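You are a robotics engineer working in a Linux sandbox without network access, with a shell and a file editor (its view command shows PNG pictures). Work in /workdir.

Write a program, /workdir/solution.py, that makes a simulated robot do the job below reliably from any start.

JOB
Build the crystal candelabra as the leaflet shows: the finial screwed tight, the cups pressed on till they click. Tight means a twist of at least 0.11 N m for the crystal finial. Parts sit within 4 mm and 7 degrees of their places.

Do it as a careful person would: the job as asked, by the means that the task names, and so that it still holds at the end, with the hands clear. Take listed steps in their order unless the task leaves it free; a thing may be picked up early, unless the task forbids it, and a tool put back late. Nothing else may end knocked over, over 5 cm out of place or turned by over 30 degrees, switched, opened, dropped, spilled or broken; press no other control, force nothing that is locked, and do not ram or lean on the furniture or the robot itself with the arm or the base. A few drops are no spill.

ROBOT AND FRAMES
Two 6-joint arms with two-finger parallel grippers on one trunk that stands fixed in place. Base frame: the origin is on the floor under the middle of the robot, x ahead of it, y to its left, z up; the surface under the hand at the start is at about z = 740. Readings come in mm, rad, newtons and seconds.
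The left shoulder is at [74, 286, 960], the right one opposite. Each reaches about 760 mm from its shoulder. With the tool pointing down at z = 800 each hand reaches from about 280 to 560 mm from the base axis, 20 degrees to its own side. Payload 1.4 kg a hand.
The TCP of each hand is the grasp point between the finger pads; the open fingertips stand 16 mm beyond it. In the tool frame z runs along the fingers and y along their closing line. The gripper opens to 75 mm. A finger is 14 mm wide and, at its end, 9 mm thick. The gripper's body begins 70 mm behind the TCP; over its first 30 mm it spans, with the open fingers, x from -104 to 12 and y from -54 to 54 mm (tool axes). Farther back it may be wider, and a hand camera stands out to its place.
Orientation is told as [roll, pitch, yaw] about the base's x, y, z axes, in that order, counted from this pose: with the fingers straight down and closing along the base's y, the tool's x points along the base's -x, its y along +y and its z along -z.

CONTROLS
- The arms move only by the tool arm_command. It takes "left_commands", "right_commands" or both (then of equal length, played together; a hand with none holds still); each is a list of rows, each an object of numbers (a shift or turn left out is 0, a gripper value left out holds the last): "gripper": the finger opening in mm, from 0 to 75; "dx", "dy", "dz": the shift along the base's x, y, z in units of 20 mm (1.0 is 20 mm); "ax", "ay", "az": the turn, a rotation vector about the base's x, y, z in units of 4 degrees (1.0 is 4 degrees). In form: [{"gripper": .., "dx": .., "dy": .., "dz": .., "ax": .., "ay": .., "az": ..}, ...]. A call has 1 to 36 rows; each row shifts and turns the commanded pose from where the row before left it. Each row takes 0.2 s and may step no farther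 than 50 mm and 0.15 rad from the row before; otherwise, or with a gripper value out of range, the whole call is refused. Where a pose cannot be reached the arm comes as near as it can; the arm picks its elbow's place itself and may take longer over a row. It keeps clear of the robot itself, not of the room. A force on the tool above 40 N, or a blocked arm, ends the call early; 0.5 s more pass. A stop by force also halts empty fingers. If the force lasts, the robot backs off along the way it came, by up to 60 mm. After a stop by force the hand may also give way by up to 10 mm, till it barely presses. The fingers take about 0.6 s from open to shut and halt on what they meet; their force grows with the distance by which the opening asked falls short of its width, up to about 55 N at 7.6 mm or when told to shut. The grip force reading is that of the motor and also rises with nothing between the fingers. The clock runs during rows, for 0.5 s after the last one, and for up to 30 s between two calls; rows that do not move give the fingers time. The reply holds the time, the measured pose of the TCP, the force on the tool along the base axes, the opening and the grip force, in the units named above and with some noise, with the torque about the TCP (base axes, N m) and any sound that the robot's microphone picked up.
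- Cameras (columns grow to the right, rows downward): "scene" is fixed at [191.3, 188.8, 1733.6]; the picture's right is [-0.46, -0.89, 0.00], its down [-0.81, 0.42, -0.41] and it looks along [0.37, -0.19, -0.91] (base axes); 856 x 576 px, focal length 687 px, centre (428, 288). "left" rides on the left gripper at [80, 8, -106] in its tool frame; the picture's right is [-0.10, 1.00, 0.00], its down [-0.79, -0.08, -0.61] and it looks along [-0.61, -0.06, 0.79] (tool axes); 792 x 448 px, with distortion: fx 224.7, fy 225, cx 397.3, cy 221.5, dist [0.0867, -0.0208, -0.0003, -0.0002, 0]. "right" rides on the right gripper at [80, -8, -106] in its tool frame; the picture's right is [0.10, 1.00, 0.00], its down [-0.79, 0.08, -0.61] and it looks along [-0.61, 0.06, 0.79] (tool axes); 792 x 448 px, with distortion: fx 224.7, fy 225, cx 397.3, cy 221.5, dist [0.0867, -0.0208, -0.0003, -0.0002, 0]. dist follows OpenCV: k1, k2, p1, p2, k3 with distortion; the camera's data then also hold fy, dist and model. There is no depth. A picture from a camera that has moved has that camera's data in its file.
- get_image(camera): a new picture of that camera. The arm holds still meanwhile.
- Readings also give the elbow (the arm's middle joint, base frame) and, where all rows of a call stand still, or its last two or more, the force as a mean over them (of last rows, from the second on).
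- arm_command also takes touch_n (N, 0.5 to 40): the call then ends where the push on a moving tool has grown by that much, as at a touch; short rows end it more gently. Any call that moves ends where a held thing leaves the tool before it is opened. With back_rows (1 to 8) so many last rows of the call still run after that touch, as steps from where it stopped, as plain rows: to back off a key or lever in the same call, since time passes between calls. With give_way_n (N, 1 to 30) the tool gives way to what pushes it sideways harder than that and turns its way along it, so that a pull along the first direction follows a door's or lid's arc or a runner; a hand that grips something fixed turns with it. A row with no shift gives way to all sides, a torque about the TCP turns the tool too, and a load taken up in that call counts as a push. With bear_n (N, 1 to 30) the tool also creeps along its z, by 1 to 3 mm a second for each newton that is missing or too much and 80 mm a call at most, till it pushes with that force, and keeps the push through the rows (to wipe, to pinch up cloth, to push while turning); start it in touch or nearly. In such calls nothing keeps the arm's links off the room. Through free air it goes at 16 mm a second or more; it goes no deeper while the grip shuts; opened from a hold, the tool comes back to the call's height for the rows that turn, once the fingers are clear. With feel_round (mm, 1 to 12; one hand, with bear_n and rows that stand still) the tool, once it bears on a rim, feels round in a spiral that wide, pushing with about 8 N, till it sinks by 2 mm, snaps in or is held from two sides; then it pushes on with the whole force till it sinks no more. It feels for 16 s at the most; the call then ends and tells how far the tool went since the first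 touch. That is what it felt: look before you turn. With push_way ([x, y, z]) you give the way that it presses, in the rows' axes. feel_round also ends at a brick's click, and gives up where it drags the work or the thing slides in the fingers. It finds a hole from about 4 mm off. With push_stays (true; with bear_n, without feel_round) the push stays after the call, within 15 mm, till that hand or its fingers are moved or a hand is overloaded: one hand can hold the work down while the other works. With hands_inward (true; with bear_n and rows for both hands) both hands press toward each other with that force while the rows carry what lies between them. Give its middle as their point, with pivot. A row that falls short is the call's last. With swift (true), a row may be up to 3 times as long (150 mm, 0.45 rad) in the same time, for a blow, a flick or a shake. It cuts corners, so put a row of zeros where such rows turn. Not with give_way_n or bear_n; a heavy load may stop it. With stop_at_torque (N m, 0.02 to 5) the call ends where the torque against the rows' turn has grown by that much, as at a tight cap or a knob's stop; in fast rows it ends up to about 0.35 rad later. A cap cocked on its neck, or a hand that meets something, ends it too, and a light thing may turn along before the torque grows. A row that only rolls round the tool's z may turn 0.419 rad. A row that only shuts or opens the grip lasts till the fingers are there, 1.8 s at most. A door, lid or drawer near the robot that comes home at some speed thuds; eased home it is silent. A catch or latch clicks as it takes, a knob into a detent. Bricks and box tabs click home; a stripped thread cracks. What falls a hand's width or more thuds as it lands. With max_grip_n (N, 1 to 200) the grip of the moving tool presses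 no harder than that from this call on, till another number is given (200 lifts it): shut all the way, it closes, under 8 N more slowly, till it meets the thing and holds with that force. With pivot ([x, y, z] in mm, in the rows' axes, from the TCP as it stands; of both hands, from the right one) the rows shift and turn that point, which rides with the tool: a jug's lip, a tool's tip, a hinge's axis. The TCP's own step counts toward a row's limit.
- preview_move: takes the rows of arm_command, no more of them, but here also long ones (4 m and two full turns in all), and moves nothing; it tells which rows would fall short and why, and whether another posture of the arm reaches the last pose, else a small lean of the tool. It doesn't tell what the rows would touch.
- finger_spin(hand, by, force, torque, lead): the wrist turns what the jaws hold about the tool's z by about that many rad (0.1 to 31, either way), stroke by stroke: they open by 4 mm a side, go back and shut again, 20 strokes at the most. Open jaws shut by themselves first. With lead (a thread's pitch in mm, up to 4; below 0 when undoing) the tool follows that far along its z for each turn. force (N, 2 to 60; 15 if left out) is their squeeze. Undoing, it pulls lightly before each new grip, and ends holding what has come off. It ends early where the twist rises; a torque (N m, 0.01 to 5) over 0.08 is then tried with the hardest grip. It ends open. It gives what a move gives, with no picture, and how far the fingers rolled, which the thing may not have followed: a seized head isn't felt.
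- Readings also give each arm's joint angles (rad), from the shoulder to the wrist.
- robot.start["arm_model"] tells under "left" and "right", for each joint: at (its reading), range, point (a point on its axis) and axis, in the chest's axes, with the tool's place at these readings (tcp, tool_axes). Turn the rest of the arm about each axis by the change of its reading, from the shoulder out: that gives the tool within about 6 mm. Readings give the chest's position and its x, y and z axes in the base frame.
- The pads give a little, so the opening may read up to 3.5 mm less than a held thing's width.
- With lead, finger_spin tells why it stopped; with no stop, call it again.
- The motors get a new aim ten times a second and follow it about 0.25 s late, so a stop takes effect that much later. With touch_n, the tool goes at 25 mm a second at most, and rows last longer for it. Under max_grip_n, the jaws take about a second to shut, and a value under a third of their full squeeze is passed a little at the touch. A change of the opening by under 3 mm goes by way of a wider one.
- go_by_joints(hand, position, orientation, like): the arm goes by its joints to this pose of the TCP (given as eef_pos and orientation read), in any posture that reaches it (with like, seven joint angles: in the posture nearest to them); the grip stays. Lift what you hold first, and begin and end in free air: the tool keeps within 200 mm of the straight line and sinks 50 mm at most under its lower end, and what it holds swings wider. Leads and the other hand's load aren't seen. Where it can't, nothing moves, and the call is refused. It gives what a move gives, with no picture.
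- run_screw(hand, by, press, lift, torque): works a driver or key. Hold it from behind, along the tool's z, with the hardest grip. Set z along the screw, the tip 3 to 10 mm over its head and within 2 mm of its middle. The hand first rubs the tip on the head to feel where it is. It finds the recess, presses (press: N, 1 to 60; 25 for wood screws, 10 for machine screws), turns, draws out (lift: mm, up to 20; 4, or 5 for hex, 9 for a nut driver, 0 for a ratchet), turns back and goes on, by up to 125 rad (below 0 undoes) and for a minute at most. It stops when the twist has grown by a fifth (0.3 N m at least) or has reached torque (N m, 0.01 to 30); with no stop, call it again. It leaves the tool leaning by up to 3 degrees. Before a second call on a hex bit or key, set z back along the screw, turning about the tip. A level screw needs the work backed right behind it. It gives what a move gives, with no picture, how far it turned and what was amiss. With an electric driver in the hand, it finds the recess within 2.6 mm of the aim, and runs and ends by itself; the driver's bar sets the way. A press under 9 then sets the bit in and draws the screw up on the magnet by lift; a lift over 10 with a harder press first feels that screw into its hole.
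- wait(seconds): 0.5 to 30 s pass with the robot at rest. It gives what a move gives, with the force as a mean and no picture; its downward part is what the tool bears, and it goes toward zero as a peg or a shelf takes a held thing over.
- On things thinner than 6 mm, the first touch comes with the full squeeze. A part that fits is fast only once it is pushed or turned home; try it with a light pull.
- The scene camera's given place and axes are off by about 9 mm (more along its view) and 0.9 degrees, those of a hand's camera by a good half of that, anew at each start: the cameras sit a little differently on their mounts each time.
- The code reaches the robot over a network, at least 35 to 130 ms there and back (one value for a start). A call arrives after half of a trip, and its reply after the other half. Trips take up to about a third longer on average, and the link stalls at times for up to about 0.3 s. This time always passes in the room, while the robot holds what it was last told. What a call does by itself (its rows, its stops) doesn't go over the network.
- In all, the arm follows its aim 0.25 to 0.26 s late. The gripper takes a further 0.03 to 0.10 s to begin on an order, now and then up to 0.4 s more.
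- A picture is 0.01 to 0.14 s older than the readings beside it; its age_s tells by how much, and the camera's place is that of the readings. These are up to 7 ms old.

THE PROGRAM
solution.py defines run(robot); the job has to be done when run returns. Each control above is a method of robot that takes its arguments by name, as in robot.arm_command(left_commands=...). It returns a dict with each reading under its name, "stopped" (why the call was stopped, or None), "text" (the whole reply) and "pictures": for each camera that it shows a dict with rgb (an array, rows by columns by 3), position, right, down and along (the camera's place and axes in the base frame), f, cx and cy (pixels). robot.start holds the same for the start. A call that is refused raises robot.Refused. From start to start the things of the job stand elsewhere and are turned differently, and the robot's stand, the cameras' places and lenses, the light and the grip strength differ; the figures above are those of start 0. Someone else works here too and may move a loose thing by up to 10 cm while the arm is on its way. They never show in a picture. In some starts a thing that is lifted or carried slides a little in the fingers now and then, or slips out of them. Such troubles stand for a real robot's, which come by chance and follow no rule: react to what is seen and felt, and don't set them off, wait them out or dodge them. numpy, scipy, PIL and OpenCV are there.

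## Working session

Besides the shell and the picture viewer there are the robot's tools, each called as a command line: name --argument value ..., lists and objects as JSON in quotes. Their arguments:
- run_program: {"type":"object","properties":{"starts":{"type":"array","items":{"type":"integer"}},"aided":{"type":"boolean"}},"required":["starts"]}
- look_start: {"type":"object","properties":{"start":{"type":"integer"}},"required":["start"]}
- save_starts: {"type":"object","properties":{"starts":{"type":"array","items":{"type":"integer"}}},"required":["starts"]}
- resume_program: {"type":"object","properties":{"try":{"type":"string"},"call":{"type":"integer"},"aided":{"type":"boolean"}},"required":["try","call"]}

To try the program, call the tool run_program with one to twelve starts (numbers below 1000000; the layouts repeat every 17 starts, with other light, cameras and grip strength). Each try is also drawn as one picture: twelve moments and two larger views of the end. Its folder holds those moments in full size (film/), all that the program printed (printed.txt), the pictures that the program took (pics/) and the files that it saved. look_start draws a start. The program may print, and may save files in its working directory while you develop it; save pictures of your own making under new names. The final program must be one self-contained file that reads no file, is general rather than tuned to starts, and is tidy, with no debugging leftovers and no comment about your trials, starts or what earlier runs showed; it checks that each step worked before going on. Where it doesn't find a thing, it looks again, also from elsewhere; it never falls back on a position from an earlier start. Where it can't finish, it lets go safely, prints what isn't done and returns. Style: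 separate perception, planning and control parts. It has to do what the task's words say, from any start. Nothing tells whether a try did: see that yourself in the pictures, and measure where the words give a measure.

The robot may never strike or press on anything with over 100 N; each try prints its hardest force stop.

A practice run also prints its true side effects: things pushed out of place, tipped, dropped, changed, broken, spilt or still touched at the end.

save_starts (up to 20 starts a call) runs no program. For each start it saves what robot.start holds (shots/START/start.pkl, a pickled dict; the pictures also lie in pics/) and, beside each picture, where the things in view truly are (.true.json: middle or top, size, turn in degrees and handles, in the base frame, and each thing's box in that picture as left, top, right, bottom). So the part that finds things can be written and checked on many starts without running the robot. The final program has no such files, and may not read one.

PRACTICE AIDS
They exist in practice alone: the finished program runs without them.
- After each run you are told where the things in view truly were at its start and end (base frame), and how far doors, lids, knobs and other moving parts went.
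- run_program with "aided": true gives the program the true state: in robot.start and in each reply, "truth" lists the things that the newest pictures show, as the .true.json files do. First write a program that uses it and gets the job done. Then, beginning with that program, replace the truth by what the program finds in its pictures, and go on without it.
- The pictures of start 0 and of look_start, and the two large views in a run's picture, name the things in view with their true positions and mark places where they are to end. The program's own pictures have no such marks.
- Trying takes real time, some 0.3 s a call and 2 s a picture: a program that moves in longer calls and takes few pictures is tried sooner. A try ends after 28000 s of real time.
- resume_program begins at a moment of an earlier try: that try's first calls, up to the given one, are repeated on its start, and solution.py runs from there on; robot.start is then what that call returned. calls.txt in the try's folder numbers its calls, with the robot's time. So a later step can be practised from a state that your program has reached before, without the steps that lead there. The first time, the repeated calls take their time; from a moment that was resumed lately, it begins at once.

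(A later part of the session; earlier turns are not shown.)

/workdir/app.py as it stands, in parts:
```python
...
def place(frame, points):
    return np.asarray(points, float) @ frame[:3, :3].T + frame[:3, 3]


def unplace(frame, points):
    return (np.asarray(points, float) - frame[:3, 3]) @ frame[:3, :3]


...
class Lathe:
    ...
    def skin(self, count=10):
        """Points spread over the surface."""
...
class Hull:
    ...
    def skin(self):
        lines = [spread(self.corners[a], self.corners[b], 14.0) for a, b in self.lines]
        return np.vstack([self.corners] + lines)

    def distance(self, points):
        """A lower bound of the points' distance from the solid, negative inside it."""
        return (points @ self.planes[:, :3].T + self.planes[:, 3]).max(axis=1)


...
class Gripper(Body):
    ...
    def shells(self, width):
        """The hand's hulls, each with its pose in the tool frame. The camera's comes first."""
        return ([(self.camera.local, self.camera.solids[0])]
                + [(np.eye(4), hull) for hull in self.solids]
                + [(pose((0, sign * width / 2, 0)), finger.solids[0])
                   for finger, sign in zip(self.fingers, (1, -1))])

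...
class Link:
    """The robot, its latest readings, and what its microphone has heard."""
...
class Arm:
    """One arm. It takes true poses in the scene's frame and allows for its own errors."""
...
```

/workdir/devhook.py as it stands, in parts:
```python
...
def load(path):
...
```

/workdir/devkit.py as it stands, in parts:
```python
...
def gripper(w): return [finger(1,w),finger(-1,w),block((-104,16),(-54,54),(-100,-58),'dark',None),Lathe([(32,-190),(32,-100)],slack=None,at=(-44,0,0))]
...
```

```bash
cd /workdir && cat src/70_job.py
```

```text
class Wrench:
    """A hand that turns the finial clockwise on its seat, in strokes from one yaw to another."""

    OPENING = FINIAL.width + 14

    def __init__(self, arm, seat, tilt, height, low, high):
        self.arm, self.seat, self.tilt, self.low, self.high = arm, seat, tilt, low, high
        self.height, self.strokes = float(np.clip(height - 0.5, 1, THREAD_LENGTH)), 0

    @property
    def yaw(self):
        yaw = yaw_and_tilt(inverse(self.seat.frame()) @ self.arm.gripper.world)[0]
        middle = (self.low + self.high) / 2
        return middle + wrapped(yaw - middle)

    def pose(self, yaw):
        return self.seat.frame(self.height) @ grip_on(FINIAL, yaw, self.tilt)

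    def _sweep(self, end, **options):
        yaws = np.linspace(self.yaw, end, int(abs(end - self.yaw) / 0.135) + 2)[1:]
        self.arm.move([self.pose(yaw) for yaw in yaws], 43, **options)

    def regrip(self, squeeze):
        self.arm.set_grip(self.OPENING)
        self._sweep(self.high)
        self.arm.set_grip(0, max_grip_n=squeeze)
        if abs(self.arm.width - FINIAL.width) > 5:
            raise Trouble(f'the fingers closed to {self.arm.width} mm on the finial')

    def run_down(self):
        """Makes one stroke. Returns whether the finial began to resist."""
        if self.yaw - self.low < 20 * DEG or self.arm.width > FINIAL.width + 5:
            self.regrip(25)
        self.height = max(1.0, self.height - THREAD_PITCH * (self.yaw - self.low) / (2 * np.pi))
        self.strokes += 1
        options = {'stop_at_torque': 0.13} if self.height < 1.1 else {'push': 2.0 * (self.strokes < 3)}
        try:
            self._sweep(self.low, **options)
        except Resistance:
            return True
        return False

    def turn(self, angle, squeeze):
        if self.yaw - angle < self.low:
            self.regrip(squeeze)
        aim = self.arm.aim
        axis = self.seat.point() + aim[:3, 3] - self.arm.gripper.position
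        self.arm.play(between(aim, turned(aim, -UP * angle, axis), 20))


class Handler:
    """Moves the hands about the scene: to look, to take a part and to set it down again."""

    def __init__(self, robot):
        self.link = Link(robot)
        self.arms = [Arm(self.link, side) for side in ('left', 'right')]
        self.scene = Scene(self.link, self.arms)
        self.worker, self.tours = self.arms[0], 0

    def other(self, arm):
        return self.arms[arm is self.arms[0]]

    def held_by(self, arm):
        return next((thing for thing in self.scene.things if thing.parent is arm.gripper), None)

    def travel(self, arm, goal, grip=None, ask_way=True):
        """Moves the hand through free air, once the other one has made way if need be."""
        if grip is None and np.abs(difference(goal, arm.gripper.world) / freedom(9, 2, 2)).max() < 1:
            return
        try:
            way = Space(self.scene, arm, None if grip is None else max(grip, arm.width)).route(goal)
        except Trouble:
            if not ask_way:
                raise
            self.park(self.other(arm), ask_way=False)
            return self.travel(arm, goal, grip, ask_way=False)
        part = self.held_by(arm)
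        arm.move(way, 26 if part else 40, grip, -part.kind.weight if part else 0, corners=True)

    def park(self, arm, ask_way=True):
        self.travel(arm, park_pose(arm), ask_way=ask_way)

    def approach(self, arm, poses, grip=None):
        """Goes to the first of the poses, with the other hand clear of them all."""
        space = Space(self.scene, arm, leave=self.scene.things)
        if min(space.clearance(hand) for hand in poses) < 8:
            self.park(self.other(arm))
        self.travel(arm, poses[0], grip)

    def watch(self, worker, poses, opening, points):
        """Sends the other hand to where its camera sees the points."""
        watcher = self.other(worker)
        hand = choose_watch_pose(self.scene, watcher, worker, poses, opening, points)
        self.travel(watcher, hand, FULL_OPENING if watcher.width < 70 else None)

    def get_bearings(self):
        """Calibrates the cameras on the fingers and finds the mat, if need be from other places."""
        pictures = self.link.readings['pictures']
        for attempt in range(4):
            views = [View(pictures[arm.side], arm.gripper.camera) for arm in self.arms]
            fits = [calibrate_mount(arm.gripper, [view]) for arm, view in zip(self.arms, views)]
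            if min(fits) > 0.5 - 0.05 * attempt and self.scene.find_mat(views):
                return
            for arm in self.arms:
                arm.move([turned(park_pose(arm), (0, 6 * DEG * attempt, 0))], grip=FULL_OPENING)
            pictures = {arm.side: self.link.picture(arm.side) for arm in self.arms}
        raise Impasse('the fingers and the mat are not made out')

    def search(self):
        """Looks over the mat from one place after another, until nothing is missing."""
        for least in (0.42, 0.36, 0.33, Scene.SEEN):
            views = []
            for arm in self.arms:
                for hand in lookouts(self.scene, arm, self.tours):
                    self.travel(arm, hand, None if self.held_by(arm) else 20)
                    views.append(self.scene.snapshot(arm))
            self.scene.take_stock(views, least, fallen=self.tours > 0)
            self.tours += 1
            if not self.scene.missing:
                return

    def observe(self, part, slip, arms=None):
        """Looks how the part lies in the hand or on its seat, and how the candelabra stands."""
        foot, crown = self.scene.foot, self.scene.crown
        loose = {foot: freedom(1, 0.25, lift=0),
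                 part: freedom(slip, 0.3 * slip, slip if part.kind.yaw_period else 0)}
        if crown.parent is foot and part is not crown:
            loose[crown] = freedom(0.4, 0.4, 2)
        guesses = {part: slips_of(part)} if isinstance(part.parent, Gripper) else None
        outlines = self.scene.look(arms or self.arms, loose, guesses=guesses)
        for thing in loose if arms is None else ():
            if thing is not part and verdict(outlines, thing) < 0:
                self.scene.lose(thing)
                raise Trouble(f'the {thing.name} is not seen where it was')
        return verdict(outlines, part)

    def grasp(self, taking):
        """Closes a hand on a part."""
        arm, part, kind = taking.arm, taking.part, taking.part.kind
        self.worker = arm
        self.approach(arm, taking.poses, taking.opening)
        self.locate(arm, part)
        if kind in BEADS and taking.frame[:3, 2] @ part.world[:3, 2] < 0:
            part.world = kind.flipped(part.world)
        if np.linalg.norm(difference(part.world, taking.frame) * np.repeat([1, 40], 3)) > 12:
            raise Trouble(f'the {part.name} has been moved')
        grip = part.world @ taking.grip
        arm.move([shifted(grip, 35 * taking.way_out), raised(grip, 6)], 14)
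        arm.steer(arm.gripper, grip[:3, 3], 1.8, 1.8)
        arm.set_grip(0, max_grip_n=kind.squeeze)
        if abs(arm.width - kind.width) > 5:
            self.scene.lose(part)
            raise Trouble(f'the fingers closed to {arm.width} mm on the {part.name}')
        part.rest_on(arm.gripper, centred(inverse(arm.gripper.world) @ part.world, kind))

    def locate(self, arm, part):
        """Takes a close look at a part that is about to be taken."""
        kind, lying = part.kind, abs(part.world[2, 2]) < 0.97
        slack = freedom(4, 0, 6 if lying else 3 if kind.yaw_period else 0,
                        lift=3 if part.parent in (self.scene.foot, self.scene.crown) else 0)
        guesses = None
        if part.parent is None and len(kind.rests) > 1 and self.tours > 1:
            guesses = {part: topplings_of(part)}
        if verdict(self.scene.look([arm], {part: slack}, (16, 8, 3), guesses), part) < 1:
            self.scene.lose(part)
            raise Trouble(f'the {part.name} is not seen where it was')

    def pick_up(self, taking):
        arm, part = taking.arm, taking.part
        lift = (25 + part.kind.sunk * (part.parent is not None)) / max(taking.way_out[2], 0.5)
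        self.grasp(taking)
        arm.move([shifted(arm.gripper.world, taking.way_out * lift)], 10, push=-part.kind.weight)
        if self.observe(part, 2.5, [arm]) < 0:
            raise Trouble(f'the {part.name} is not seen in the hand')
        return part

    def set_down(self, arm, part):
        """Puts a part on the mat. It is sought anew after that, for it may settle either way."""
        high, low = choose_set_down(self.scene, arm, part)
        self.approach(arm, [high, low])
        self.observe(part, 2.5, [arm])
        lowest = place(low @ part.local, part.kind.skin)[:, 2].min()
        low = raised(low, max(0, self.scene.level + 1 - lowest))
        arm.move([low], 8, push=-part.kind.weight)
        arm.set_grip(part.kind.width + 12)
        self.scene.lose(part)
        arm.move([drawn_back(low, 45)], 16)

    def withdraw(self, seat):
        """Gets the working hand clear after a step has failed, with its part if it still has it."""
        arm = self.worker
        self.link.wait(0.5)
        arm.refresh()
        part = self.held_by(arm)
        if part and arm.width > 0.4 * part.kind.width:
            rise = seat.depth + HOVER - seat.height_of(part)
            if rise > 0 and np.hypot(*unplace(seat.frame(), part.position)[:2]) < 15:
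                arm.move([raised(arm.gripper.world, rise)], 8, push=-part.kind.weight)
            return
        if part:
            self.scene.lose(part)
        if arm.width < seat.kind.width + 8:
            arm.set_grip(seat.kind.width + 12)
        space = Space(self.scene, arm)
        if space.clearance(arm.gripper.world) < 15 or space.height(arm.gripper.world) < 35:
            arm.move([drawn_back(arm.gripper.world, 45)], 16)


# ========================================================================== the job


class Builder(Handler):
    """Takes the leaflet's steps one by one, checks each, and tries again what did not work."""

    TRIES_A_STEP, TRIES_IN_ALL = 9, 70

    def __init__(self, robot):
        super().__init__(robot)
        self.seat = self.scene.seats[0]

    def build(self):
        self.get_bearings()
        failures = 0
        for _ in range(self.TRIES_IN_ALL):
            try:
                if failures:
                    self.recover(failures)
                elif not self.tours or not self.scene.unfinished():
                    self.search()
                if not self.scene.unfinished():
                    return
                self.seat = self.scene.unfinished()[0]
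                self.complete(self.seat)
                failures = 0
            except Trouble as trouble:
                print(f'A step did not work: {trouble}.')
                failures += 1
                if failures == self.TRIES_A_STEP:
                    break
        raise Impasse('too many steps did not work')

    def recover(self, failures):
        """Clears up after a failed step. After several, the part is taken afresh."""
        self.withdraw(self.seat)
        part = self.held_by(self.worker)
        if part and failures % 4 == 0:
            self.set_down(self.worker, part)
        if self.scene.missing or failures % 3 == 0:
            self.search()

    def complete(self, seat):
        """Brings a part to the seat, unless one sits there loosely, and makes it fast."""
        if seat.bearer not in self.scene.things:
            raise Impasse(f'the {seat.bearer.name} is not found')
        part = self.scene.occupant(seat)
        if part:
            self.grasp(choose_taking(self.scene, [part]))
        else:
            part = self.fetch(seat)
            self.align(self.worker, part, seat)
            self.link.heard = []
            self.enter(self.worker, part, seat)
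        finish = {CUP: self.press, FINIAL: self.tighten}.get(seat.kind, self.slide)
        finish(self.worker, part, seat)
        self.let_go(self.worker, part, seat)

    def fetch(self, seat):
        """Carries a part over the seat. One that is held the wrong way is set down and taken anew."""
        for _ in range(5):
            part = self.held_by(self.worker)
            if not part and not self.scene.spares(seat.kind):
                self.search()
                if not self.scene.spares(seat.kind):
                    raise Impasse(f'no {seat.kind.name} is found')
            part = part or self.pick_up(choose_taking(self.scene, self.scene.spares(seat.kind)))
            arm = self.worker
            space = seating_space(self.scene, arm, part, seat)
            poses = choose_seating(space, seat, inverse(part.local))[1] if part.kind is seat.kind else None
            if poses:
                points = np.array([seat.point(seat.depth + height) + 8 * heading(angle)
                                   for height in np.linspace(-10, 25, 8) for angle in range(6)])
                self.watch(arm, [poses[0], *poses[-2:], arm.gripper.world], part.kind.width + 12, points)
                self.travel(arm, poses[0])
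                return part
            self.set_down(arm, part)
            self.search()
        raise Trouble(f'no grip on the {seat.kind.name} suits its place')

    def align(self, arm, part, seat):
        """Brings the part that the hand holds to just over where it enters its seat."""
        if self.observe(part, 2.5) < 1:
            raise Trouble(f'the {part.name} is not seen in the hand')
        goal = carrying(arm.gripper.world, part, seat.frame(seat.depth + 13))
        arm.move([goal], 8, push=-part.kind.weight)
        arm.steer(part, seat.point(seat.depth + 7), 2, 2.5)
        if self.observe(part, 1) < 1:
            raise Trouble(f'the {part.name} is not seen in the hand')

    def enter(self, arm, part, seat):
        """Lowers the part into the mouth of its seat. On the rim, it feels round with a light touch."""
        arm.steer(part, seat.point(seat.depth + 3), 0.6, 2.2)
        offsets = [np.zeros(3)] * 8 + [(1.4 + 0.08 * k) * heading(0.55 * k) for k in range(20)]
        for k, offset in enumerate(offsets):
            sideways = (seat.point(seat.depth) + offset - part.position) * (1, 1, 0)
            arm.inch(part, sideways - 3 * UP * (k < 6), boldness=0.5)
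            if seat.height_of(part) < seat.depth - 3.5:
                return
        raise Trouble(f'the {part.name} does not enter')

    def slide(self, arm, part, seat):
        """Lowers the part that has entered its seat as far as the hand can go along."""
        low, height = release_height(seat, inverse(part.local)), seat.height_of(part)
        for goal in np.linspace(height, low, int(np.ceil(max(height - low, 0) / 32)) + 1)[1:]:
            arm.move([carrying(arm.gripper.world, part, seat.frame(goal))], 7, push=-part.kind.weight)
            if seat.height_of(part) > goal + 9:
                break

    def press(self, arm, part, seat):
        """Presses a cup on its pin, harder and harder until it has clicked."""
        rest = arm.aim
        for push in (3, 6, 9, 12):
            arm.play(between(arm.aim, stepped(rest, arm.spring(push)), 8))
            part.fixed = self.link.hears('snap') or self.link.hears('click')
            if part.fixed and push > 5:
                break
        if part.fixed:
            self.assign(part, seat)
        arm.play(between(arm.aim, rest, 14))
        if not part.fixed:
            raise Trouble('the cup does not click')

    def assign(self, part, seat):
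        if part.parent is not seat.bearer:
            yaw = yaw_of(inverse(seat.frame()) @ part.world)
            part.rest_on(seat.bearer, seat.local @ upright(0, 0, 0, yaw))

    def let_go(self, arm, part, seat):
        arm.set_grip(part.kind.width + 12)
        self.assign(part, seat)
        arm.move([drawn_back(arm.gripper.world, 45)], 16)
        if self.observe(part, 1.5) < 1 and not part.fixed:
            self.scene.lose(part)
            raise Trouble(f'the {part.name} is not seen in its place')

    def tighten(self, arm, part, seat):
        """Turns the finial down stroke by stroke, until the whole candelabra turns along.

        The felt holds the foot with about twice the twist that the finial needs. A hand that lies
        too flat for that leaves the finial loose on the rod, to be taken anew.
        """
        tilt, height = yaw_and_tilt(inverse(part.local))[1], seat.height_of(part)
        if tilt > 52 * DEG:
            return part.rest_on(seat.bearer, raised(seat.local, THREAD_LENGTH))
        self.assign(part, seat)
        space = Space(self.scene, arm, Wrench.OPENING, [part], other_arm=False)
        wrench = Wrench(arm, seat, tilt, height, *stroke_range(space, seat, tilt))
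        poses = [wrench.pose(yaw) for yaw in np.linspace(wrench.low, wrench.high, 5)]
        self.watch(arm, poses, Wrench.OPENING, place(self.scene.crown.world, CROWN.skin[::40]))
        while wrench.strokes < 12 + 2 * np.pi * THREAD_LENGTH / THREAD_PITCH / (wrench.high - wrench.low) * 1.5:
            if wrench.run_down() and self.cinch(wrench):
                part.fixed = True
                return
        raise Trouble('the finial does not get tight')

    def crown_twist(self, watcher, widely):
        """Looks how far the crown is turned against the mat."""
        foot, crown = self.scene.foot, self.scene.crown
        guesses = [crown.local @ upright(0, 0, 0, yaw * DEG) for yaw in range(-10, -90, -10)]
        loose = {foot: freedom(1.5, 0.25, lift=0), crown: freedom(0.3, 0.3, 4)}
        self.scene.look([watcher], loose, guesses={crown: guesses} if widely else None)
        return yaw_of(crown.local)

    def cinch(self, wrench):
        """Turns on gently until the crown has gone along and its arms lie along the mat."""
        watcher = self.other(wrench.arm)
        before = self.crown_twist(watcher, True)
        wrench.regrip(40)
        step, spent = 12 * DEG, 0.0
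        while spent < 75 * DEG:
            wrench.turn(step, 40)
            twist = self.crown_twist(watcher, step > 8 * DEG)
            if abs(wrapped(twist - before, np.pi / 2)) < 2.5 * DEG:
                step, spent = 3.5 * DEG, spent + step
            elif abs(wrapped(twist, np.pi / 2)) < 5 * DEG:
                return True
            else:
                step, spent = min(twist % (np.pi / 2), 40 * DEG), spent + 5 * DEG
        return False

    def stand_down(self):
        """Lets go of whatever a hand still has, and takes both hands clear of the work."""
        steps = [lambda: self.withdraw(self.seat)] * bool(self.scene.unfinished())
        steps += [lambda: self.held_by(self.worker) and self.set_down(self.worker, self.held_by(self.worker))]
        steps += [lambda arm=arm: self.park(arm) for arm in (self.worker, self.other(self.worker))]
        for step in steps if self.scene.mat else ():
            try:
                step()
            except Trouble as trouble:
                print(f'While clearing away: {trouble}.')


def run(robot):
    builder = Builder(robot)
    try:
        builder.build()
    except Impasse as impasse:
        print(f'Stopping: {impasse}.')
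    builder.stand_down()
    left = [seat.kind.name for seat in builder.scene.unfinished()]
    print('Not done: ' + ', '.join(left) + '.' if left else 'The candelabra is built.')
```

```bash
cd /workdir && cat devhook.py devrun.py t14.py t16.py brief.py keep.sh
```

```text
import os,pickle,time,json,traceback,glob,sys
import numpy as np, cv2
import app
from app import *
np.set_printoptions(precision=1,suppress=True,linewidth=200)
U=np.r_[1,1,1,DEG,DEG,DEG]
S=dict(pics={},calls=0,truth=None,looks=0,b=None,t0=time.time())
LOG=None
def log(*a):
    print(*a,file=LOG,flush=True)
def say(*a):
    print(*a); log('##',*a)
app.print=say
S['aim']={}
_play=Arm.play
def play(self,aims,*a,**k):
    S['aim'][self.side]=aims[-1]; return _play(self,aims,*a,**k)
Arm.play=play
class Spy:
    def __init__(s,r): s.r=r; s.start=r.start; s.Refused=r.Refused; S['truth']=r.start.get('truth')
    def __getattr__(s,name):
        f=getattr(s.r,name)
        def call(**k):
            rep=f(**k); S['calls']+=1
            if rep.get('truth'): S['truth']=rep['truth']
            if name!='get_image':
                for h in('left','right'):
                    if h+'_commands' in k or k.get('hand')==h or name=='wait':
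                        rows=k.get(h+'_commands',[]); d=np.array([[r.get(x,0) for x in('dx','dy','dz','ax','ay','az')] for r in rows]).reshape(-1,6).sum(0)*np.repeat([20,4],3)
                        arm=[a for a in S['b'].arms if a.side==h][0] if S['b'] else None
                        rd=pose(rep[h+'_eef_pos'],Rotation.from_euler('xyz',rep[h+'_orientation']).as_matrix()@FINGERS_DOWN)
                        log(f"{S['calls']} t{rep['t']} {h[0]} n{len(rows)} d{d} at{rd[:3,3]} lag{difference(rd,S['aim'].get(h,rd))/U} F{rep[h+'_contact_force']} T{rep[h+'_ft_torque']} w{rep[h+'_width']} g{rep[h+'_grip_force']}",{a:b for a,b in k.items() if 'commands' not in a} or '',rep['stopped'] or '',[l for l in rep['text'].split('\n') if not l.startswith(('t:','left_','right_','chest')) and 'joints allow' not in l] or '')
                S.setdefault('replies',[]).append((S['calls'],k,{a:b for a,b in rep.items() if a!='pictures'}))
            return rep
        return call
def paint(o,k=2):
    im=cv2.resize(o.view.rgb.astype(np.uint8),None,fx=k,fy=k,interpolation=cv2.INTER_CUBIC)
    pts,e,w=o.misfit(.6)
    for (u,v),ww in zip(o.view.project(pts),w): cv2.circle(im,(int((u+.5)*k*8-4),int((v+.5)*k*8-4)),7,(0,255,0) if ww>.4 else (255,60,60),-1,cv2.LINE_AA,3)
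    return im[::-1,::-1]
KEY={'foot':'foot','crown':'crown'}
def true_err(body,foot):
    T=S['truth']
    if not T or foot is None: return ''
    f=[t for t in T if 'foot' in t['name']]; c=[t for t in T if body.name in t['name']]
    if not f or not c: return ''
    mine=place(body.world,UP*body.kind.height/2)-place(foot.world,UP*90)
    t=min(c,key=lambda t:np.linalg.norm(np.subtract(t['centre'],f[0]['centre'])-mine))
    return f"err{mine-np.subtract(t['centre'],f[0]['centre'])} true{t['centre']} tilt{t['tilt']} yaw{t['yaw']}"
def dump(obj,path):
    b=S['b']; r=b.link.robot; rd=b.link.readings; b.link.robot=None; b.link.readings={k:v for k,v in rd.items() if k!='pictures'}
    class P(pickle.Pickler):
        def persistent_id(s,o):
            if isinstance(o,Kind): return [k for k,v in vars(app).items() if v is o][0]
            if isinstance(o,(Lathe,Hull)):
                for k,v in vars(app).items():
                    if isinstance(v,Kind) and any(o is x for x in v.solids): return (k,[o is x for x in v.solids].index(True))
    with open(path,'wb') as f: P(f).dump(obj)
    b.link.robot=r; b.link.readings=rd
def load(path):
    class Q(pickle.Unpickler):
        def find_class(s,m,n): return type('Stance',(),{}) if n=='Stance' else super().find_class(m,n)
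        def persistent_load(s,p):
            if isinstance(p,str): return getattr(app,p)
            L=getattr(app,p[0]).solids; return L[min(p[1],len(L)-1)]
    obj=Q(open(path,'rb')).load()
    b=obj[0] if isinstance(obj,tuple) else obj
    if 'kit' not in b.scene.__dict__:
        sc=b.scene; old=sc.__dict__.pop('things'); sc.kit=list(old); sc.missing=[]; sc.refuted=[]
        for k in (FOOT,RACK)+LEAFLET_ORDER:
            for _ in range(k.count-sum(t.kind is k for t in old)): sc.kit.append(k.body(np.eye(4))); sc.missing.append(sc.kit[-1])
        sc.kit.sort(key=lambda t:((FOOT,RACK)+LEAFLET_ORDER).index(t.kind))
        sc.foot,sc.rack,sc.crown=(next(t for t in sc.kit if t.kind is k) for k in (FOOT,RACK,CROWN))
        sc.seats,sc.holes=leaflet_seats(sc.foot,sc.crown),rack_holes(sc.rack); b.worker=b.arms[1]; b.tours=1; b.seat=sc.seats[0]
        for t in sc.kit: t.fixed=t.kind in (FINIAL,CUP) and t.parent in (sc.foot,sc.crown)
    for t in b.scene.kit: t.solids=list(t.kind.solids)
    return obj
_look=Scene.look; _pic=Link.picture
def picture(self,c):
    p=_pic(self,c); S['pics'][c]=dict(p); return p
def look(self,arms,loose=None,*a,**k):
    S['looks']+=1; n=S['looks']; S['pics']={}; pred=[x.gripper.world for x in arms]; before={b:b.local.copy() for b in loose or {}}; t=time.process_time()
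    dump((S['b'],arms,loose,a,k,S['truth']),f'looks/{n:03d}.pkl')
    out=_look(self,arms,loose,*a,**k); t=time.process_time()-t
    for c,p in S['pics'].items(): p['rgb']=cv2.imencode('.png',p['rgb'],[cv2.IMWRITE_PNG_COMPRESSION,1])[1]
    pickle.dump((S['pics'],S['truth']),open(f'looks/{n:03d}.pics','wb'))
    cv2.imwrite(f'looks/{n:03d}.jpg',np.vstack([paint(o) for o in out])[...,::-1],[cv2.IMWRITE_JPEG_QUALITY,88])
    log(f"  LOOK {n} cpu{t:.1f}",*[f"{x.side[0]} q{o.misfit(.6)[2].mean():.2f}/{len(o.points)} d{difference(x.gripper.world,p)/U}" for x,o,p in zip(arms,out,pred)])
    foot=self.foot if self.foot in self.things else None
    low=[f"{t.name.split()[-1]}@{t.position[0]:.0f},{t.position[1]:.0f}:{mean_support(out,t):.2f}/{sum(o.support(t)[1] for o in out)}" for t in self.things if verdict(out,t)<1 and sum(o.support(t)[1] for o in out)>=16]
    if low: log('     LOW',*low)
    for b in loose or {}:
        par=b.parent.world if b.parent else np.eye(4)
        log(f"     {b.name}",*[f"{o.support(b)[0]:.2f}/{o.support(b)[1]}" for o in out],f"moved{difference(b.world,par@before[b])/U} +-{b.doubt/U} at{b.position} lean{lean_of(b.world)/DEG:.1f}",true_err(b,foot) if b is not foot else [ (t['centre'],t['yaw'],t['tilt']) for t in S['truth'] or [] if 'foot' in t['name']])
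    return out
def checkpoint(name):
    dump(S['b'],f"state_{S['calls']}_{name}.pkl"); say('checkpoint',name,'call',S['calls'],'t',S['b'].link.readings['t'],'real',round(time.time()-S['t0']))
def resume(robot,run,call):
    f=glob.glob(f'/workdir/runs/{run:03d}_*/state_{call}_*.pkl')[0]; b=load(f); b.link.robot=robot; S['calls']=call; S['b']=b
    if 'left_eef_pos' in robot.start: b.link.readings=robot.start
    b.link.heard=[]
    for a in b.arms:
        d=a.deviation
        if 'flanks' not in d.__dict__:
            import scipy.linalg
            d.flanks=np.zeros(3); d.state=np.r_[d.BACKLASH,d.state]; d.covariance=scipy.linalg.block_diag(np.diag(d.LASTING[:3]**2),d.covariance)
    return b
def main(robot):
    global LOG
    LOG=open('dev.log','w'); os.makedirs('looks',exist_ok=True); Scene.look=look; Link.picture=picture; S['t0']=time.time()
    g={}; exec(open('/workdir/plan.py').read(),g)
    try: g['go'](Spy(robot))
    except Exception: say(traceback.format_exc())
    finally:
        pickle.dump(S.get('replies',[]),open('replies.pkl','wb'))
        if S['b']: checkpoint('end')

def wrap(cls,name,pre=None,post=None):
    f=getattr(cls,name)
    def g(self,*a,**k):
        if pre: pre(self,*a,**k)
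        r=f(self,*a,**k)
        if post: post(self,r,*a,**k)
        return r
    setattr(cls,name,g)
def _init(self,r,*a): S['b']=self
wrap(Builder,'__init__',post=_init)
def _fill(self,r,seat):
    dump(self,f"state_{S['calls']}_{seat.kind.name.split()[-1]}.pkl")
    log('##',seat.kind.name.split()[-1],self.worker.side[0],f"t{S.get('tilt',0):.0f} c{S['calls']} {self.link.readings['t']:.0f}s in{S.get('in')}")
wrap(Builder,'complete',post=_fill)
def _stock(self,r,views,least,fallen): log('## stock',[t.name for t in self.missing],[(t.name.split()[-1],t.position.round().tolist(),round(lean_of(t.world)/DEG)) for t in S['missing'] if t not in self.missing])
def _stock0(self,views,least,fallen):
    S['missing']=list(self.missing); keep=[(v.rgb,v.colours) for v in views]
    for v in views: v.rgb=v.rgb.astype(np.uint8); v.colours=None
    dump((S['b'],views,least,fallen,S['truth']),f"looks/stock_{S['calls']}.pkl")
    for v,k in zip(views,keep): v.rgb,v.colours=k
wrap(Scene,'take_stock',_stock0,_stock)
def _e0(self,arm,part,seat): S['in']=S['calls']; S['tilt']=yaw_and_tilt(inverse(part.local))[1]/DEG; log('## enter')
def _e1(self,r,arm,part,seat): S['in']=S['calls']-S['in']; log('## entered',part.position-seat.point(seat.depth))
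wrap(Builder,'enter',_e0,_e1)
wrap(Builder,'recover',pre=lambda self,n:dump(self,f"state_{S['calls']}_trouble.pkl"))
wrap(Handler,'locate',pre=lambda self,arm,part:log('## pick',part.name,part.position,'lean',round(lean_of(part.world)/DEG),arm.side,np.degrees(yaw_and_tilt(arm.gripper.world))))
wrap(Handler,'set_down',pre=lambda self,arm,part:say('set down',part.name,'held at',round(yaw_and_tilt(inverse(part.local))[1]/DEG)))
wrap(Builder,'crown_twist',post=lambda self,r,*a:log('## twist',r/DEG))
wrap(Scene,'follow',pre=lambda self,v,t:S.update(was=t.position.copy()),post=lambda self,r,v,t:(say if r and np.linalg.norm(S['was']-t.position)>8 else log)('follow',t.name,S['was'],r,t.position))

# ---- deliberate drops for practice
def let_fall(arm,aims,share,*a,**k):
    n=max(1,int(round(share*len(aims)))); b=S['b']; part=b.held_by(arm)
    steps=[difference(q,p)/np.repeat([20,4*DEG],3) for p,q in zip([arm.aim]+aims,aims)][:n+2]
    rows=[dict(zip(('dx','dy','dz','ax','ay','az'),map(float,s))) for s in steps]
    rows[min(n,len(rows)-1)]['gripper']=float(part.kind.width+9)
    b.link.command(**{arm.side+'_commands':rows}); b.link.command(**{arm.side+'_commands':[{'gripper':0.0}]})
    arm.aim=aims[len(rows)-1]; arm.refresh(); say('LET FALL',part.name,arm.gripper.position)
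    b.link.readings=dict(b.link.readings,text=b.link.readings['text']+'\nthe held thing left the tool')
    raise Trouble('the held thing left the tool (practice)')
def arm_falls(when):
    """when: dict kind -> list of shares (or None) for successive carries"""
    inner=Arm.play; _travel=Handler.travel
    def travel(self,arm,*a,**k):
        p=self.held_by(arm); S['fall']=when[p.kind].pop(0) if p and when.get(p.kind) else None
        S['faller']=arm
        try: return _travel(self,arm,*a,**k)
        finally: S['fall']=None
    def play(self,aims,*a,**k):
        if S.get('fall') is not None and self is S['faller']: return let_fall(self,aims,S['fall'])
        return inner(self,aims,*a,**k)
    Handler.travel=travel; Arm.play=play
def all_truth():
    return S.setdefault('all',{})

def teleport(arm,hand):
    reading,angles=arm._solve(hand); assert angles is not None
    rd=arm.link.readings=dict(arm.link.readings); s=arm.side
    rd[s+'_eef_pos']=reading[:3,3]; rd[s+'_orientation']=Rotation.from_matrix(reading[:3,:3]@FINGERS_DOWN).as_euler('xyz')
    q=np.array(rd[s+'_joint angles'],float); q[arm.chain.used]=angles; rd[s+'_joint angles']=q; arm.aim=reading; arm.refresh()
def revive(views):
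    for v in views: v.rgb=v.rgb.astype(np.float32); v.colours=v._classify()
    return views
import sys,os,pickle,time,json,traceback,glob
sys.path.insert(0,'/workdir')
import numpy as np
import app, devhook
def run(robot):
    devhook.main(robot)
import sys; from devhook import *
import devhook; devhook.LOG=open('/dev/null','w')
b,views,least,fallen,truth=load(sys.argv[1]); S['b']=b; revive(views); sc=b.scene
f0=Scene.seated
def seated(self,views,seat):
    r=f0(self,views,seat); print('seat',seat.kind.name,seat.point(),round(r[0],2)); return r
Scene.seated=seated
f1=Scene.strewn
def strewn(self,views,kind,*a):
    r=f1(self,views,kind,*a); print('strewn',kind.name,[(round(float(s),2),x.position.round().tolist(),round(lean_of(x.world)/DEG)) for s,x in sorted(r,key=first,reverse=True)[:kind.count+2]]); return r
Scene.strewn=strewn
t=time.time(); devhook.dump=lambda *a:None
sc.take_stock(views,least,fallen); print(time.time()-t,[t.name for t in sc.missing])
from devhook import *
import re,collections
out,_,start=pickle.load(open('runs/033_start0/preview.pkl','rb'))
print(collections.Counter(re.sub(r'[\d.]+','N',o[3])[:150] for o in out).most_common(6))
for o in out[:40]:
    if 'other' in o[3]: print(o[3][:500]); break
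import sys,re
# compact view of a dev.log: brief.py RUN FROM TO (call numbers)
run,a,b=sys.argv[1],int(sys.argv[2]),int(sys.argv[3]); cur=0
import glob
for l in open(glob.glob(f'/workdir/runs/{run}*/dev.log')[0] if '_' in run else run):
    m=re.match(r'(\d+) t([\d.]+) (\w) n(\d+) d\[(.*?)\] at\[(.*?)\] lag\[(.*?)\] F\[(.*?)\] T\[(.*?)\] w(\S+) g(\S+)(.*)',l)
    if m:
        cur=int(m[1]); f=lambda s,k=3:' '.join(s.split()[:k])
        l=f"{m[1]}{m[3]} n{m[4]} d {f(m[5])} at {f(m[6])} lag {f(m[7])} Fz {m[8].split()[-1]} w{m[10]}{re.sub(r'.stops so far: \d+.','',m[12]).replace('[]','').rstrip()[:150]}"
    elif l.startswith('     ') and 'LOW' not in l:
        if not any(k in l for k in sys.argv[4:]) and sys.argv[4:]: continue
        l=re.sub(r' \+-\[.*?\]','',l)
    elif l.startswith('  LOOK'): l=re.sub(r' cpu\S+| d\[.*?\]','',l)
    if a<=cur<=b: print(re.sub(r' +',' ',l.rstrip()))
#!/bin/bash
# copies the small logs of a batch out of runs/
for d in /workdir/runs/$1_*; do n=$(basename $d); mkdir -p /workdir/keep/$n; cp $d/dev.log $d/printed.txt $d/state_*trouble.pkl /workdir/keep/$n/ 2>/dev/null; done; du -sh /workdir/keep; date
```

```bash
cd /workdir && export OMP_NUM_THREADS=1 OPENBLAS_NUM_THREADS=1 && printf 'from devhook import *\ndef go(robot):\n    app.run(robot)\n' > plan.py && python3 t16.py; ls runs | tail -30
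```

```text
[('every row is in reach', 169), ('left hand would fall short: row N (row N: the arm would meet the other arm; short by N mm and N rad; another posture of the arm reaches the last pose)', 16), ('left hand would fall short: row N, N (row N: the arm would meet the other arm; short by N mm and N rad; another posture of the arm reaches the last po', 9), ('left hand would fall short: row N, N, N (row N: the arm would meet the other arm; short by N mm and N rad; another posture of the arm reaches the last', 9), ('right hand would fall short: row N, N, N, N (row N: the arm would meet the other arm; short by N mm and N rad; no clear posture reaches the last pose ', 5), ('right hand would fall short: row N (row N: the arm would meet the other arm; short by N mm and N rad; no clear posture reaches the last pose from here', 4)]
right hand would fall short: row 33, 34 (row 33: the arm would meet the other arm; short by 6.0 mm and 0.0 rad; another posture of the arm reaches the last pose)
010_start0
011_start0
012_start0
013_start0
014_start0
015_start0
016_start0
017_start0
018_start0
019_start0
020_start0
021_start0
022_start0
023_start0
024_start0
025_start0
026_start1
027_start2
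027_start3
028_start4
029_start4
032_start109
032_start112
032_start113
032_start114
032_start115
032_start116
032_start119
032_start121
033_start0
```

```bash
cd /workdir && export OMP_NUM_THREADS=1 OPENBLAS_NUM_THREADS=1 && cat > t16.py <<'E'
from devhook import *
import re,collections
out,_,start=pickle.load(open('runs/033_start0/preview.pkl','rb'))
class R: pass
r=R(); r.start=start
link=Link(r); arms=[Arm(link,s) for s in('left','right')]
print(collections.Counter(m for o in out for m in re.findall(r'row \d+: ([^;]*);',o[3])))
recs=[]
for i,W,path,text,gaps in out:
    rows=[int(x) for m in re.findall(r'fall short: row ([\d, ]+)',text) for x in re.findall(r'\d+',m)]
    first_row=min(rows) if rows else None
    if rows and 'other arm' not in text: continue
    recs.append((i,W,path,gaps,None if first_row is None else first_row-4,text))
print(len(recs))
for i,W,path,gaps,k,text in recs:
    if k is None: continue
    if k<0: print('setup',k); continue
    w,o=arms[i],arms[1-i]; P=path[k]
    # nearest hull pair
    best=(1e9,)
    names=['cam','body','wrist','stalk','f1','f2']
    for a,ha,b,hb,tag in ((w,W,o,P,'W'),(o,P,w,W,'P')):
        sh=b.gripper.shells(75)
        clouds=[(names[j],place(hb@f,h.skin())) for j,(f,h) in enumerate(sh)]+[('fore',b.skin(hb,75)[len(b.gripper.skin(75)):])]
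        for j,(f,h) in enumerate(a.gripper.shells(75)):
            for nm,c in clouds:
                if len(c):
                    d=h.distance(unplace(ha@f,c)); m=d.argmin()
                    if d[m]<best[0]: best=(d[m],tag,names[j],nm,unplace(ha,c[m]).round(),unplace(hb,c[m]).round())
    print(k,len(path),round(gaps[k]),best[1:])
E
python3 t16.py | sort -k3 -n | tail -100
```

```text
30 31 -8 ('W', 'wrist', 'body', array([ -33.,   28., -153.]), array([-104.,  -54.,  -62.]))
29 31 -4 ('W', 'wrist', 'body', array([ -35.,   32., -152.]), array([-104.,  -54.,  -62.]))
30 31 -4 ('W', 'wrist', 'body', array([ -21.,  -32., -184.]), array([-104.,   54.,  -62.]))
30 31 -4 ('W', 'wrist', 'body', array([ -40.,   32., -173.]), array([-104.,  -54.,  -62.]))
29 31 -3 ('W', 'wrist', 'body', array([ -68.,   33., -149.]), array([-104.,  -54.,  -62.]))
30 31 -3 ('P', 'f1', 'cam', array([ -5.,  49., -12.]), array([  89.,  -14., -141.]))
29 31 -2 ('W', 'wrist', 'body', array([ -57.,  -34., -150.]), array([-104.,   54.,  -62.]))
29 31 -2 ('W', 'wrist', 'body', array([ -73.,  -34., -165.]), array([-104.,   54.,  -62.]))
29 31 -2 ('W', 'wrist', 'body', array([ -74.,   34., -141.]), array([-104.,  -54.,  -62.]))
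30 31 -2 ('W', 'wrist', 'body', array([ -47.,   34., -150.]), array([-104.,  -54.,  -62.]))
29 31 -1 ('W', 'wrist', 'body', array([ -73.,   35., -158.]), array([-104.,  -54.,  -62.]))
30 31 -1 ('P', 'f2', 'body', array([-39., -51., -23.]), array([ -23.,   54., -100.]))
30 31 -1 ('W', 'wrist', 'body', array([ -39.,   35., -151.]), array([-104.,  -54.,  -62.]))
30 31 -1 ('W', 'wrist', 'body', array([ -54.,   35., -129.]), array([-104.,  -54.,  -62.]))
30 31 -1 ('W', 'wrist', 'body', array([ -77.,   35., -142.]), array([-97., -54., -62.]))
258
29 31 0 ('P', 'body', 'wrist', array([-102.,  -54.,  -62.]), array([ -80.,   36., -166.]))
29 31 0 ('W', 'body', 'body', array([ -87.,   54., -100.]), array([-104.,  -54.,  -62.]))
30 31 0 ('P', 'body', 'body', array([-64.,  14., -62.]), array([-104.,  -54., -100.]))
30 31 0 ('W', 'wrist', 'body', array([ -79.,   36., -148.]), array([-104.,  -54.,  -62.]))
30 31 0 ('W', 'wrist', 'f1', array([  -8.,  -33., -173.]), array([-82.,  62., -70.]))
Counter({'the arm would meet the other arm': 89, "the arm would meet the robot's body": 2})
29 31 1 ('W', 'wrist', 'body', array([ -34.,   37., -153.]), array([-104.,  -54.,  -62.]))
29 31 1 ('W', 'wrist', 'body', array([ -45.,  -37., -153.]), array([-104.,   54.,  -62.]))
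30 31 1 ('P', 'f2', 'body', array([-49., -36., -35.]), array([-104.,  -54.,  -62.]))
30 31 1 ('W', 'wrist', 'body', array([ -44.,   37., -175.]), array([-104.,  -54.,  -62.]))
28 31 2 ('W', 'wrist', 'body', array([ -43.,   38., -165.]), array([-104.,  -54.,  -62.]))
28 31 2 ('W', 'wrist', 'body', array([ -62.,  -38., -151.]), array([-104.,   54.,  -62.]))
29 31 2 ('W', 'body', 'body', array([ -89.,   49., -102.]), array([-104.,  -54.,  -62.]))
30 31 2 ('P', 'body', 'wrist', array([-91., -56., -63.]), array([ -80.,   36., -151.]))
30 31 2 ('W', 'wrist', 'body', array([ -41.,   38., -129.]), array([-104.,  -54.,  -62.]))
30 31 2 ('W', 'wrist', 'body', array([ -68.,   38., -143.]), array([-104.,  -54.,  -62.]))
30 31 2 ('W', 'wrist', 'body', array([ -69.,   38., -117.]), array([-104.,  -54.,  -62.]))
30 31 2 ('W', 'wrist', 'body', array([ -79.,   38., -163.]), array([-104.,  -54.,  -62.]))
28 31 3 ('W', 'wrist', 'body', array([ -54.,   39., -163.]), array([-104.,  -54.,  -62.]))
28 31 3 ('W', 'wrist', 'body', array([ -81.,   39., -140.]), array([-104.,  -54.,  -62.]))
29 31 3 ('W', 'f2', 'f1', array([-52., -66., -68.]), array([-24.,  37.,  -4.]))
28 31 4 ('W', 'wrist', 'body', array([ -52.,   40., -192.]), array([-104.,  -54.,  -62.]))
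30 31 4 ('W', 'f2', 'f1', array([-30., -66., -66.]), array([-13.,  38.,   8.]))
30 31 4 ('W', 'wrist', 'body', array([ -44.,   40., -144.]), array([-104.,  -54.,  -62.]))
30 31 4 ('W', 'wrist', 'f2', array([ -68.,   40., -187.]), array([-82., -62., -70.]))
27 31 5 ('W', 'wrist', 'f1', array([  -3.,  -41., -158.]), array([-82.,  62., -70.]))
28 31 5 ('P', 'body', 'wrist', array([-93., -57., -57.]), array([ -80.,   36., -151.]))
30 31 5 ('P', 'body', 'body', array([-109.,   -8.,  -58.]), array([ -82.,  -54., -100.]))
25 28 6 ('W', 'wrist', 'f2', array([  -3.,   42., -210.]), array([-60., -62., -70.]))
28 31 6 ('W', 'wrist', 'body', array([ -48.,   42., -144.]), array([-104.,  -54.,  -62.]))
29 31 6 ('P', 'f2', 'wrist', array([-56., -69., -72.]), array([  -8.,   36., -210.]))
28 31 7 ('P', 'body', 'body', array([-111.,   14.,  -57.]), array([-104.,   54., -100.]))
28 31 7 ('P', 'body', 'wrist', array([-111.,   60., -106.]), array([  -8.,  -36., -195.]))
28 31 7 ('W', 'wrist', 'body', array([ -82.,  -43., -162.]), array([-104.,   54.,  -62.]))
29 31 7 ('P', 'body', 'wrist', array([-111.,   45.,  -59.]), array([ -80.,  -36., -166.]))
27 31 9 ('P', 'body', 'wrist', array([-113.,  -51., -109.]), array([  -8.,   36., -210.]))
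27 31 9 ('P', 'body', 'wrist', array([-90.,  63., -54.]), array([ -80.,  -36., -151.]))
28 31 9 ('P', 'f2', 'f1', array([-13., -51.,  22.]), array([-15.,  62., -70.]))
26 31 10 ('W', 'wrist', 'body', array([ -69.,  -46., -199.]), array([-104.,   54.,  -62.]))
27 31 10 ('W', 'wrist', 'f1', array([ -61.,  -46., -186.]), array([-82.,  62., -70.]))
26 31 11 ('W', 'wrist', 'body', array([ -68.,   47., -192.]), array([-104.,  -54.,  -62.]))
27 31 11 ('W', 'body', 'f1', array([-108.,  -65., -110.]), array([-66.,  37., -52.]))
27 31 11 ('W', 'wrist', 'body', array([ -37.,   47., -192.]), array([-104.,  -54.,  -62.]))
27 31 12 ('P', 'body', 'wrist', array([-114.,   66.,  -56.]), array([ -80.,  -36., -151.]))
25 31 13 ('P', 'body', 'wrist', array([-117.,  -67.,  -60.]), array([ -47.,   36., -188.]))
25 31 13 ('P', 'f1', 'wrist', array([-47.,  75., -80.]), array([  -8.,  -36., -210.]))
25 31 13 ('W', 'wrist', 'f1', array([ -20.,  -49., -194.]), array([-82.,  62., -70.]))
26 31 13 ('P', 'body', 'wrist', array([-117.,   65.,  -59.]), array([ -80.,  -36., -151.]))
27 31 13 ('P', 'body', 'wrist', array([-117.,  -53.,  -51.]), array([ -80.,   36., -166.]))
27 31 13 ('P', 'f1', 'wrist', array([-93.,  76., -80.]), array([ -80.,  -36., -195.]))
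27 31 14 ('P', 'body', 'wrist', array([-113.,   62.,  -48.]), array([ -31.,  -36., -161.]))
24 31 15 ('P', 'body', 'wrist', array([-111.,   69.,  -57.]), array([ -80.,  -36., -137.]))
24 31 15 ('W', 'body', 'f2', array([  29.,   67., -108.]), array([-40., -52., -23.]))
23 31 16 ('P', 'body', 'wrist', array([-110.,   70.,  -47.]), array([ -80.,  -36., -166.]))
26 31 16 ('P', 'body', 'wrist', array([-114.,   64.,  -46.]), array([ -80.,  -36., -151.]))
26 31 16 ('P', 'body', 'wrist', array([-120.,   53.,  -54.]), array([  -8.,  -36., -166.]))
26 31 16 ('P', 'body', 'wrist', array([-120.,  -60.,  -48.]), array([  -8.,   36., -166.]))
26 31 16 ('P', 'f2', 'body', array([-61., -68., -23.]), array([  7.,  54., -98.]))
26 31 16 ('W', 'wrist', 'body', array([ -60.,  -52., -137.]), array([-104.,   54.,  -62.]))
24 31 17 ('P', 'body', 'wrist', array([-100.,  -71.,  -46.]), array([ -80.,   36., -151.]))
24 31 17 ('P', 'body', 'wrist', array([-118.,   64.,  -45.]), array([ -26.,  -36., -148.]))
25 31 17 ('W', 'body', 'f2', array([ -18.,   68., -117.]), array([-50., -55., -33.]))
26 31 17 ('P', 'body', 'wrist', array([-121.,  -69.,  -61.]), array([ -57.,   36., -161.]))
24 31 19 ('W', 'wrist', 'f2', array([   4.,   55., -209.]), array([-45., -62., -70.]))
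24 31 20 ('P', 'body', 'wrist', array([-121.,  -63.,  -42.]), array([  -8.,   36., -180.]))
24 31 20 ('P', 'f1', 'wrist', array([-115.,   82.,  -77.]), array([ -31.,  -36., -161.]))
25 31 20 ('W', 'wrist', 'body', array([ -57.,  -56., -201.]), array([-104.,   54.,  -62.]))
22 31 24 ('P', 'body', 'wrist', array([-128.,  -76.,  -62.]), array([ -80.,   36., -210.]))
23 31 27 ('W', 'body', 'f2', array([  20.,   81., -120.]), array([-50., -55., -33.]))
22 31 28 ('P', 'f2', 'wrist', array([-141.,  -91.,  -97.]), array([ -80.,   36., -195.]))
23 31 30 ('W', 'body', 'f2', array([   0.,   84., -121.]), array([-59., -57., -44.]))
21 31 32 ('W', 'body', 'f2', array([  -2.,   86., -129.]), array([-50., -55., -33.]))
21 31 33 ('P', 'body', 'wrist', array([-114.,   87.,  -39.]), array([ -36.,  -36., -175.]))
19 31 35 ('W', 'f2', 'f1', array([  15.,  -98., -104.]), array([-22.,  48.,  -2.]))
19 31 41 ('W', 'body', 'f1', array([  -9.,  -95., -136.]), array([-40.,  52., -23.]))
```

```bash
cd /workdir && ls runs/0{28,29,32}_*/looks/stock_* && grep -h "## twist" runs/032_*/dev.log | tr '\n' ' ' ; for s in 112 113 114 115 116 121; do echo; echo $s; grep "## twist" runs/032_start$s/dev.log | awk '{printf "%.1f ",$3}'; done
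```

```text
runs/028_start4/looks/stock_8.pkl
runs/029_start4/looks/stock_639.pkl
runs/029_start4/looks/stock_8.pkl
runs/032_start109/looks/stock_21.pkl
runs/032_start109/looks/stock_33.pkl
runs/032_start109/looks/stock_635.pkl
runs/032_start109/looks/stock_679.pkl
runs/032_start109/looks/stock_695.pkl
runs/032_start109/looks/stock_8.pkl
runs/032_start112/looks/stock_638.pkl
runs/032_start112/looks/stock_8.pkl
runs/032_start113/looks/stock_32.pkl
runs/032_start113/looks/stock_668.pkl
runs/032_start113/looks/stock_69.pkl
runs/032_start113/looks/stock_8.pkl
runs/032_start114/looks/stock_623.pkl
runs/032_start114/looks/stock_8.pkl
runs/032_start115/looks/stock_476.pkl
runs/032_start115/looks/stock_708.pkl
runs/032_start115/looks/stock_8.pkl
runs/032_start116/looks/stock_614.pkl
runs/032_start116/looks/stock_8.pkl
runs/032_start119/looks/stock_21.pkl
runs/032_start119/looks/stock_33.pkl
runs/032_start119/looks/stock_595.pkl
runs/032_start119/looks/stock_636.pkl
runs/032_start119/looks/stock_652.pkl
runs/032_start119/looks/stock_8.pkl
runs/032_start121/looks/stock_528.pkl
runs/032_start121/looks/stock_660.pkl
runs/032_start121/looks/stock_8.pkl
## twist 1.3522790917259613 ## twist 1.2570226029143072 ## twist 1.1685913659092093 ## twist 1.0941788882733543 ## twist 1.0385222731199695 ## twist 0.6315749697468199 ## twist 0.503186326304288 ## twist 0.45560246298769214 ## twist 0.32975685734655147 ## twist 0.3489601167201378 ## twist 0.3028265345584604 ## twist 0.02940780556275031 ## twist -0.8922860327201104 ## twist -3.3365936448973494 ## twist -8.92517262861438 ## twist -9.387951939904724 ## twist -12.124987694447105 ## twist -44.45582659751776 ## twist -81.78525145907673 ## twist -90.94065076440194 ## twist 1.7368441210500951 ## twist 1.6981680007688396 ## twist 1.5724024873107336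 ## twist 1.535136546450313 ## twist 1.3171188607575328 ## twist 1.1917349775897674 ## twist 1.1231949094210618 ## twist 1.0387655443157697 ## twist 0.9232480051219855 ## twist 0.8265007471800846 ## twist 0.7719049355561952 ## twist 0.3462411469167098 ## twist -2.040524806366541 ## twist 1.3873757829194977 ## twist 1.1870440771191473 ## twist 1.0594482411572008 ## twist 1.0369722625341227 ## twist 1.0294747422219448 ## twist 0.357884626212671 ## twist 0.3052147201458136 ## twist -0.6093942006929051 ## twist -2.3682288470654664 ## twist 1.7138555176997792 ## twist 1.6697963612411604 ## twist 1.5877754064092275 ## twist 1.5007402247907056 ## twist 1.4220709611823017 ## twist 0.8224123288998012 ## twist -0.482095774937328 ## twist -1.9992288359859987 ## twist 1.621270221190443 ## twist 1.545074423746558 ## twist 1.4052542753047415 ## twist 0.4151419934840459 ## twist -0.25330621170321327 ## twist -0.8046572980183536 ## twist -1.5674886352870743 ## twist 1.953774897637133 ## twist 1.8868814243564933 ## twist 1.604809890580435 ## twist 1.489318269896419 ## twist 1.37766839974211 ## twist 0.28721564073470546 ## twist -0.20861379635817925 ## twist -0.3587931765228948 ## twist -0.42854223378820905 ## twist -0.5590743027658647 ## twist 4.1117278601614125 ## twist 4.065767604536978 ## twist 4.042493346136506 ## twist 3.982418897100818 ## twist 3.970389463717325 ## twist 3.993849477717447 ## twist 3.9533733224219776 ## twist 3.8368233753333554 ## twist 3.772906517413168 ## twist 3.678825708201078 ## twist 2.8992133694707736 ## twist 0.5724004388456151 
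112
-8.9 -9.4 -12.1 -44.5 -81.8 -90.9 
113
1.7 1.7 1.6 1.5 1.3 1.2 1.1 1.0 0.9 0.8 0.8 0.3 -2.0 
114
1.4 1.2 1.1 1.0 1.0 0.4 0.3 -0.6 -2.4 
115
1.7 1.7 1.6 1.5 1.4 0.8 -0.5 -2.0 
116
1.6 1.5 1.4 0.4 -0.3 -0.8 -1.6 
121
4.1 4.1 4.0 4.0 4.0 4.0 4.0 3.8 3.8 3.7 2.9 0.6 
```

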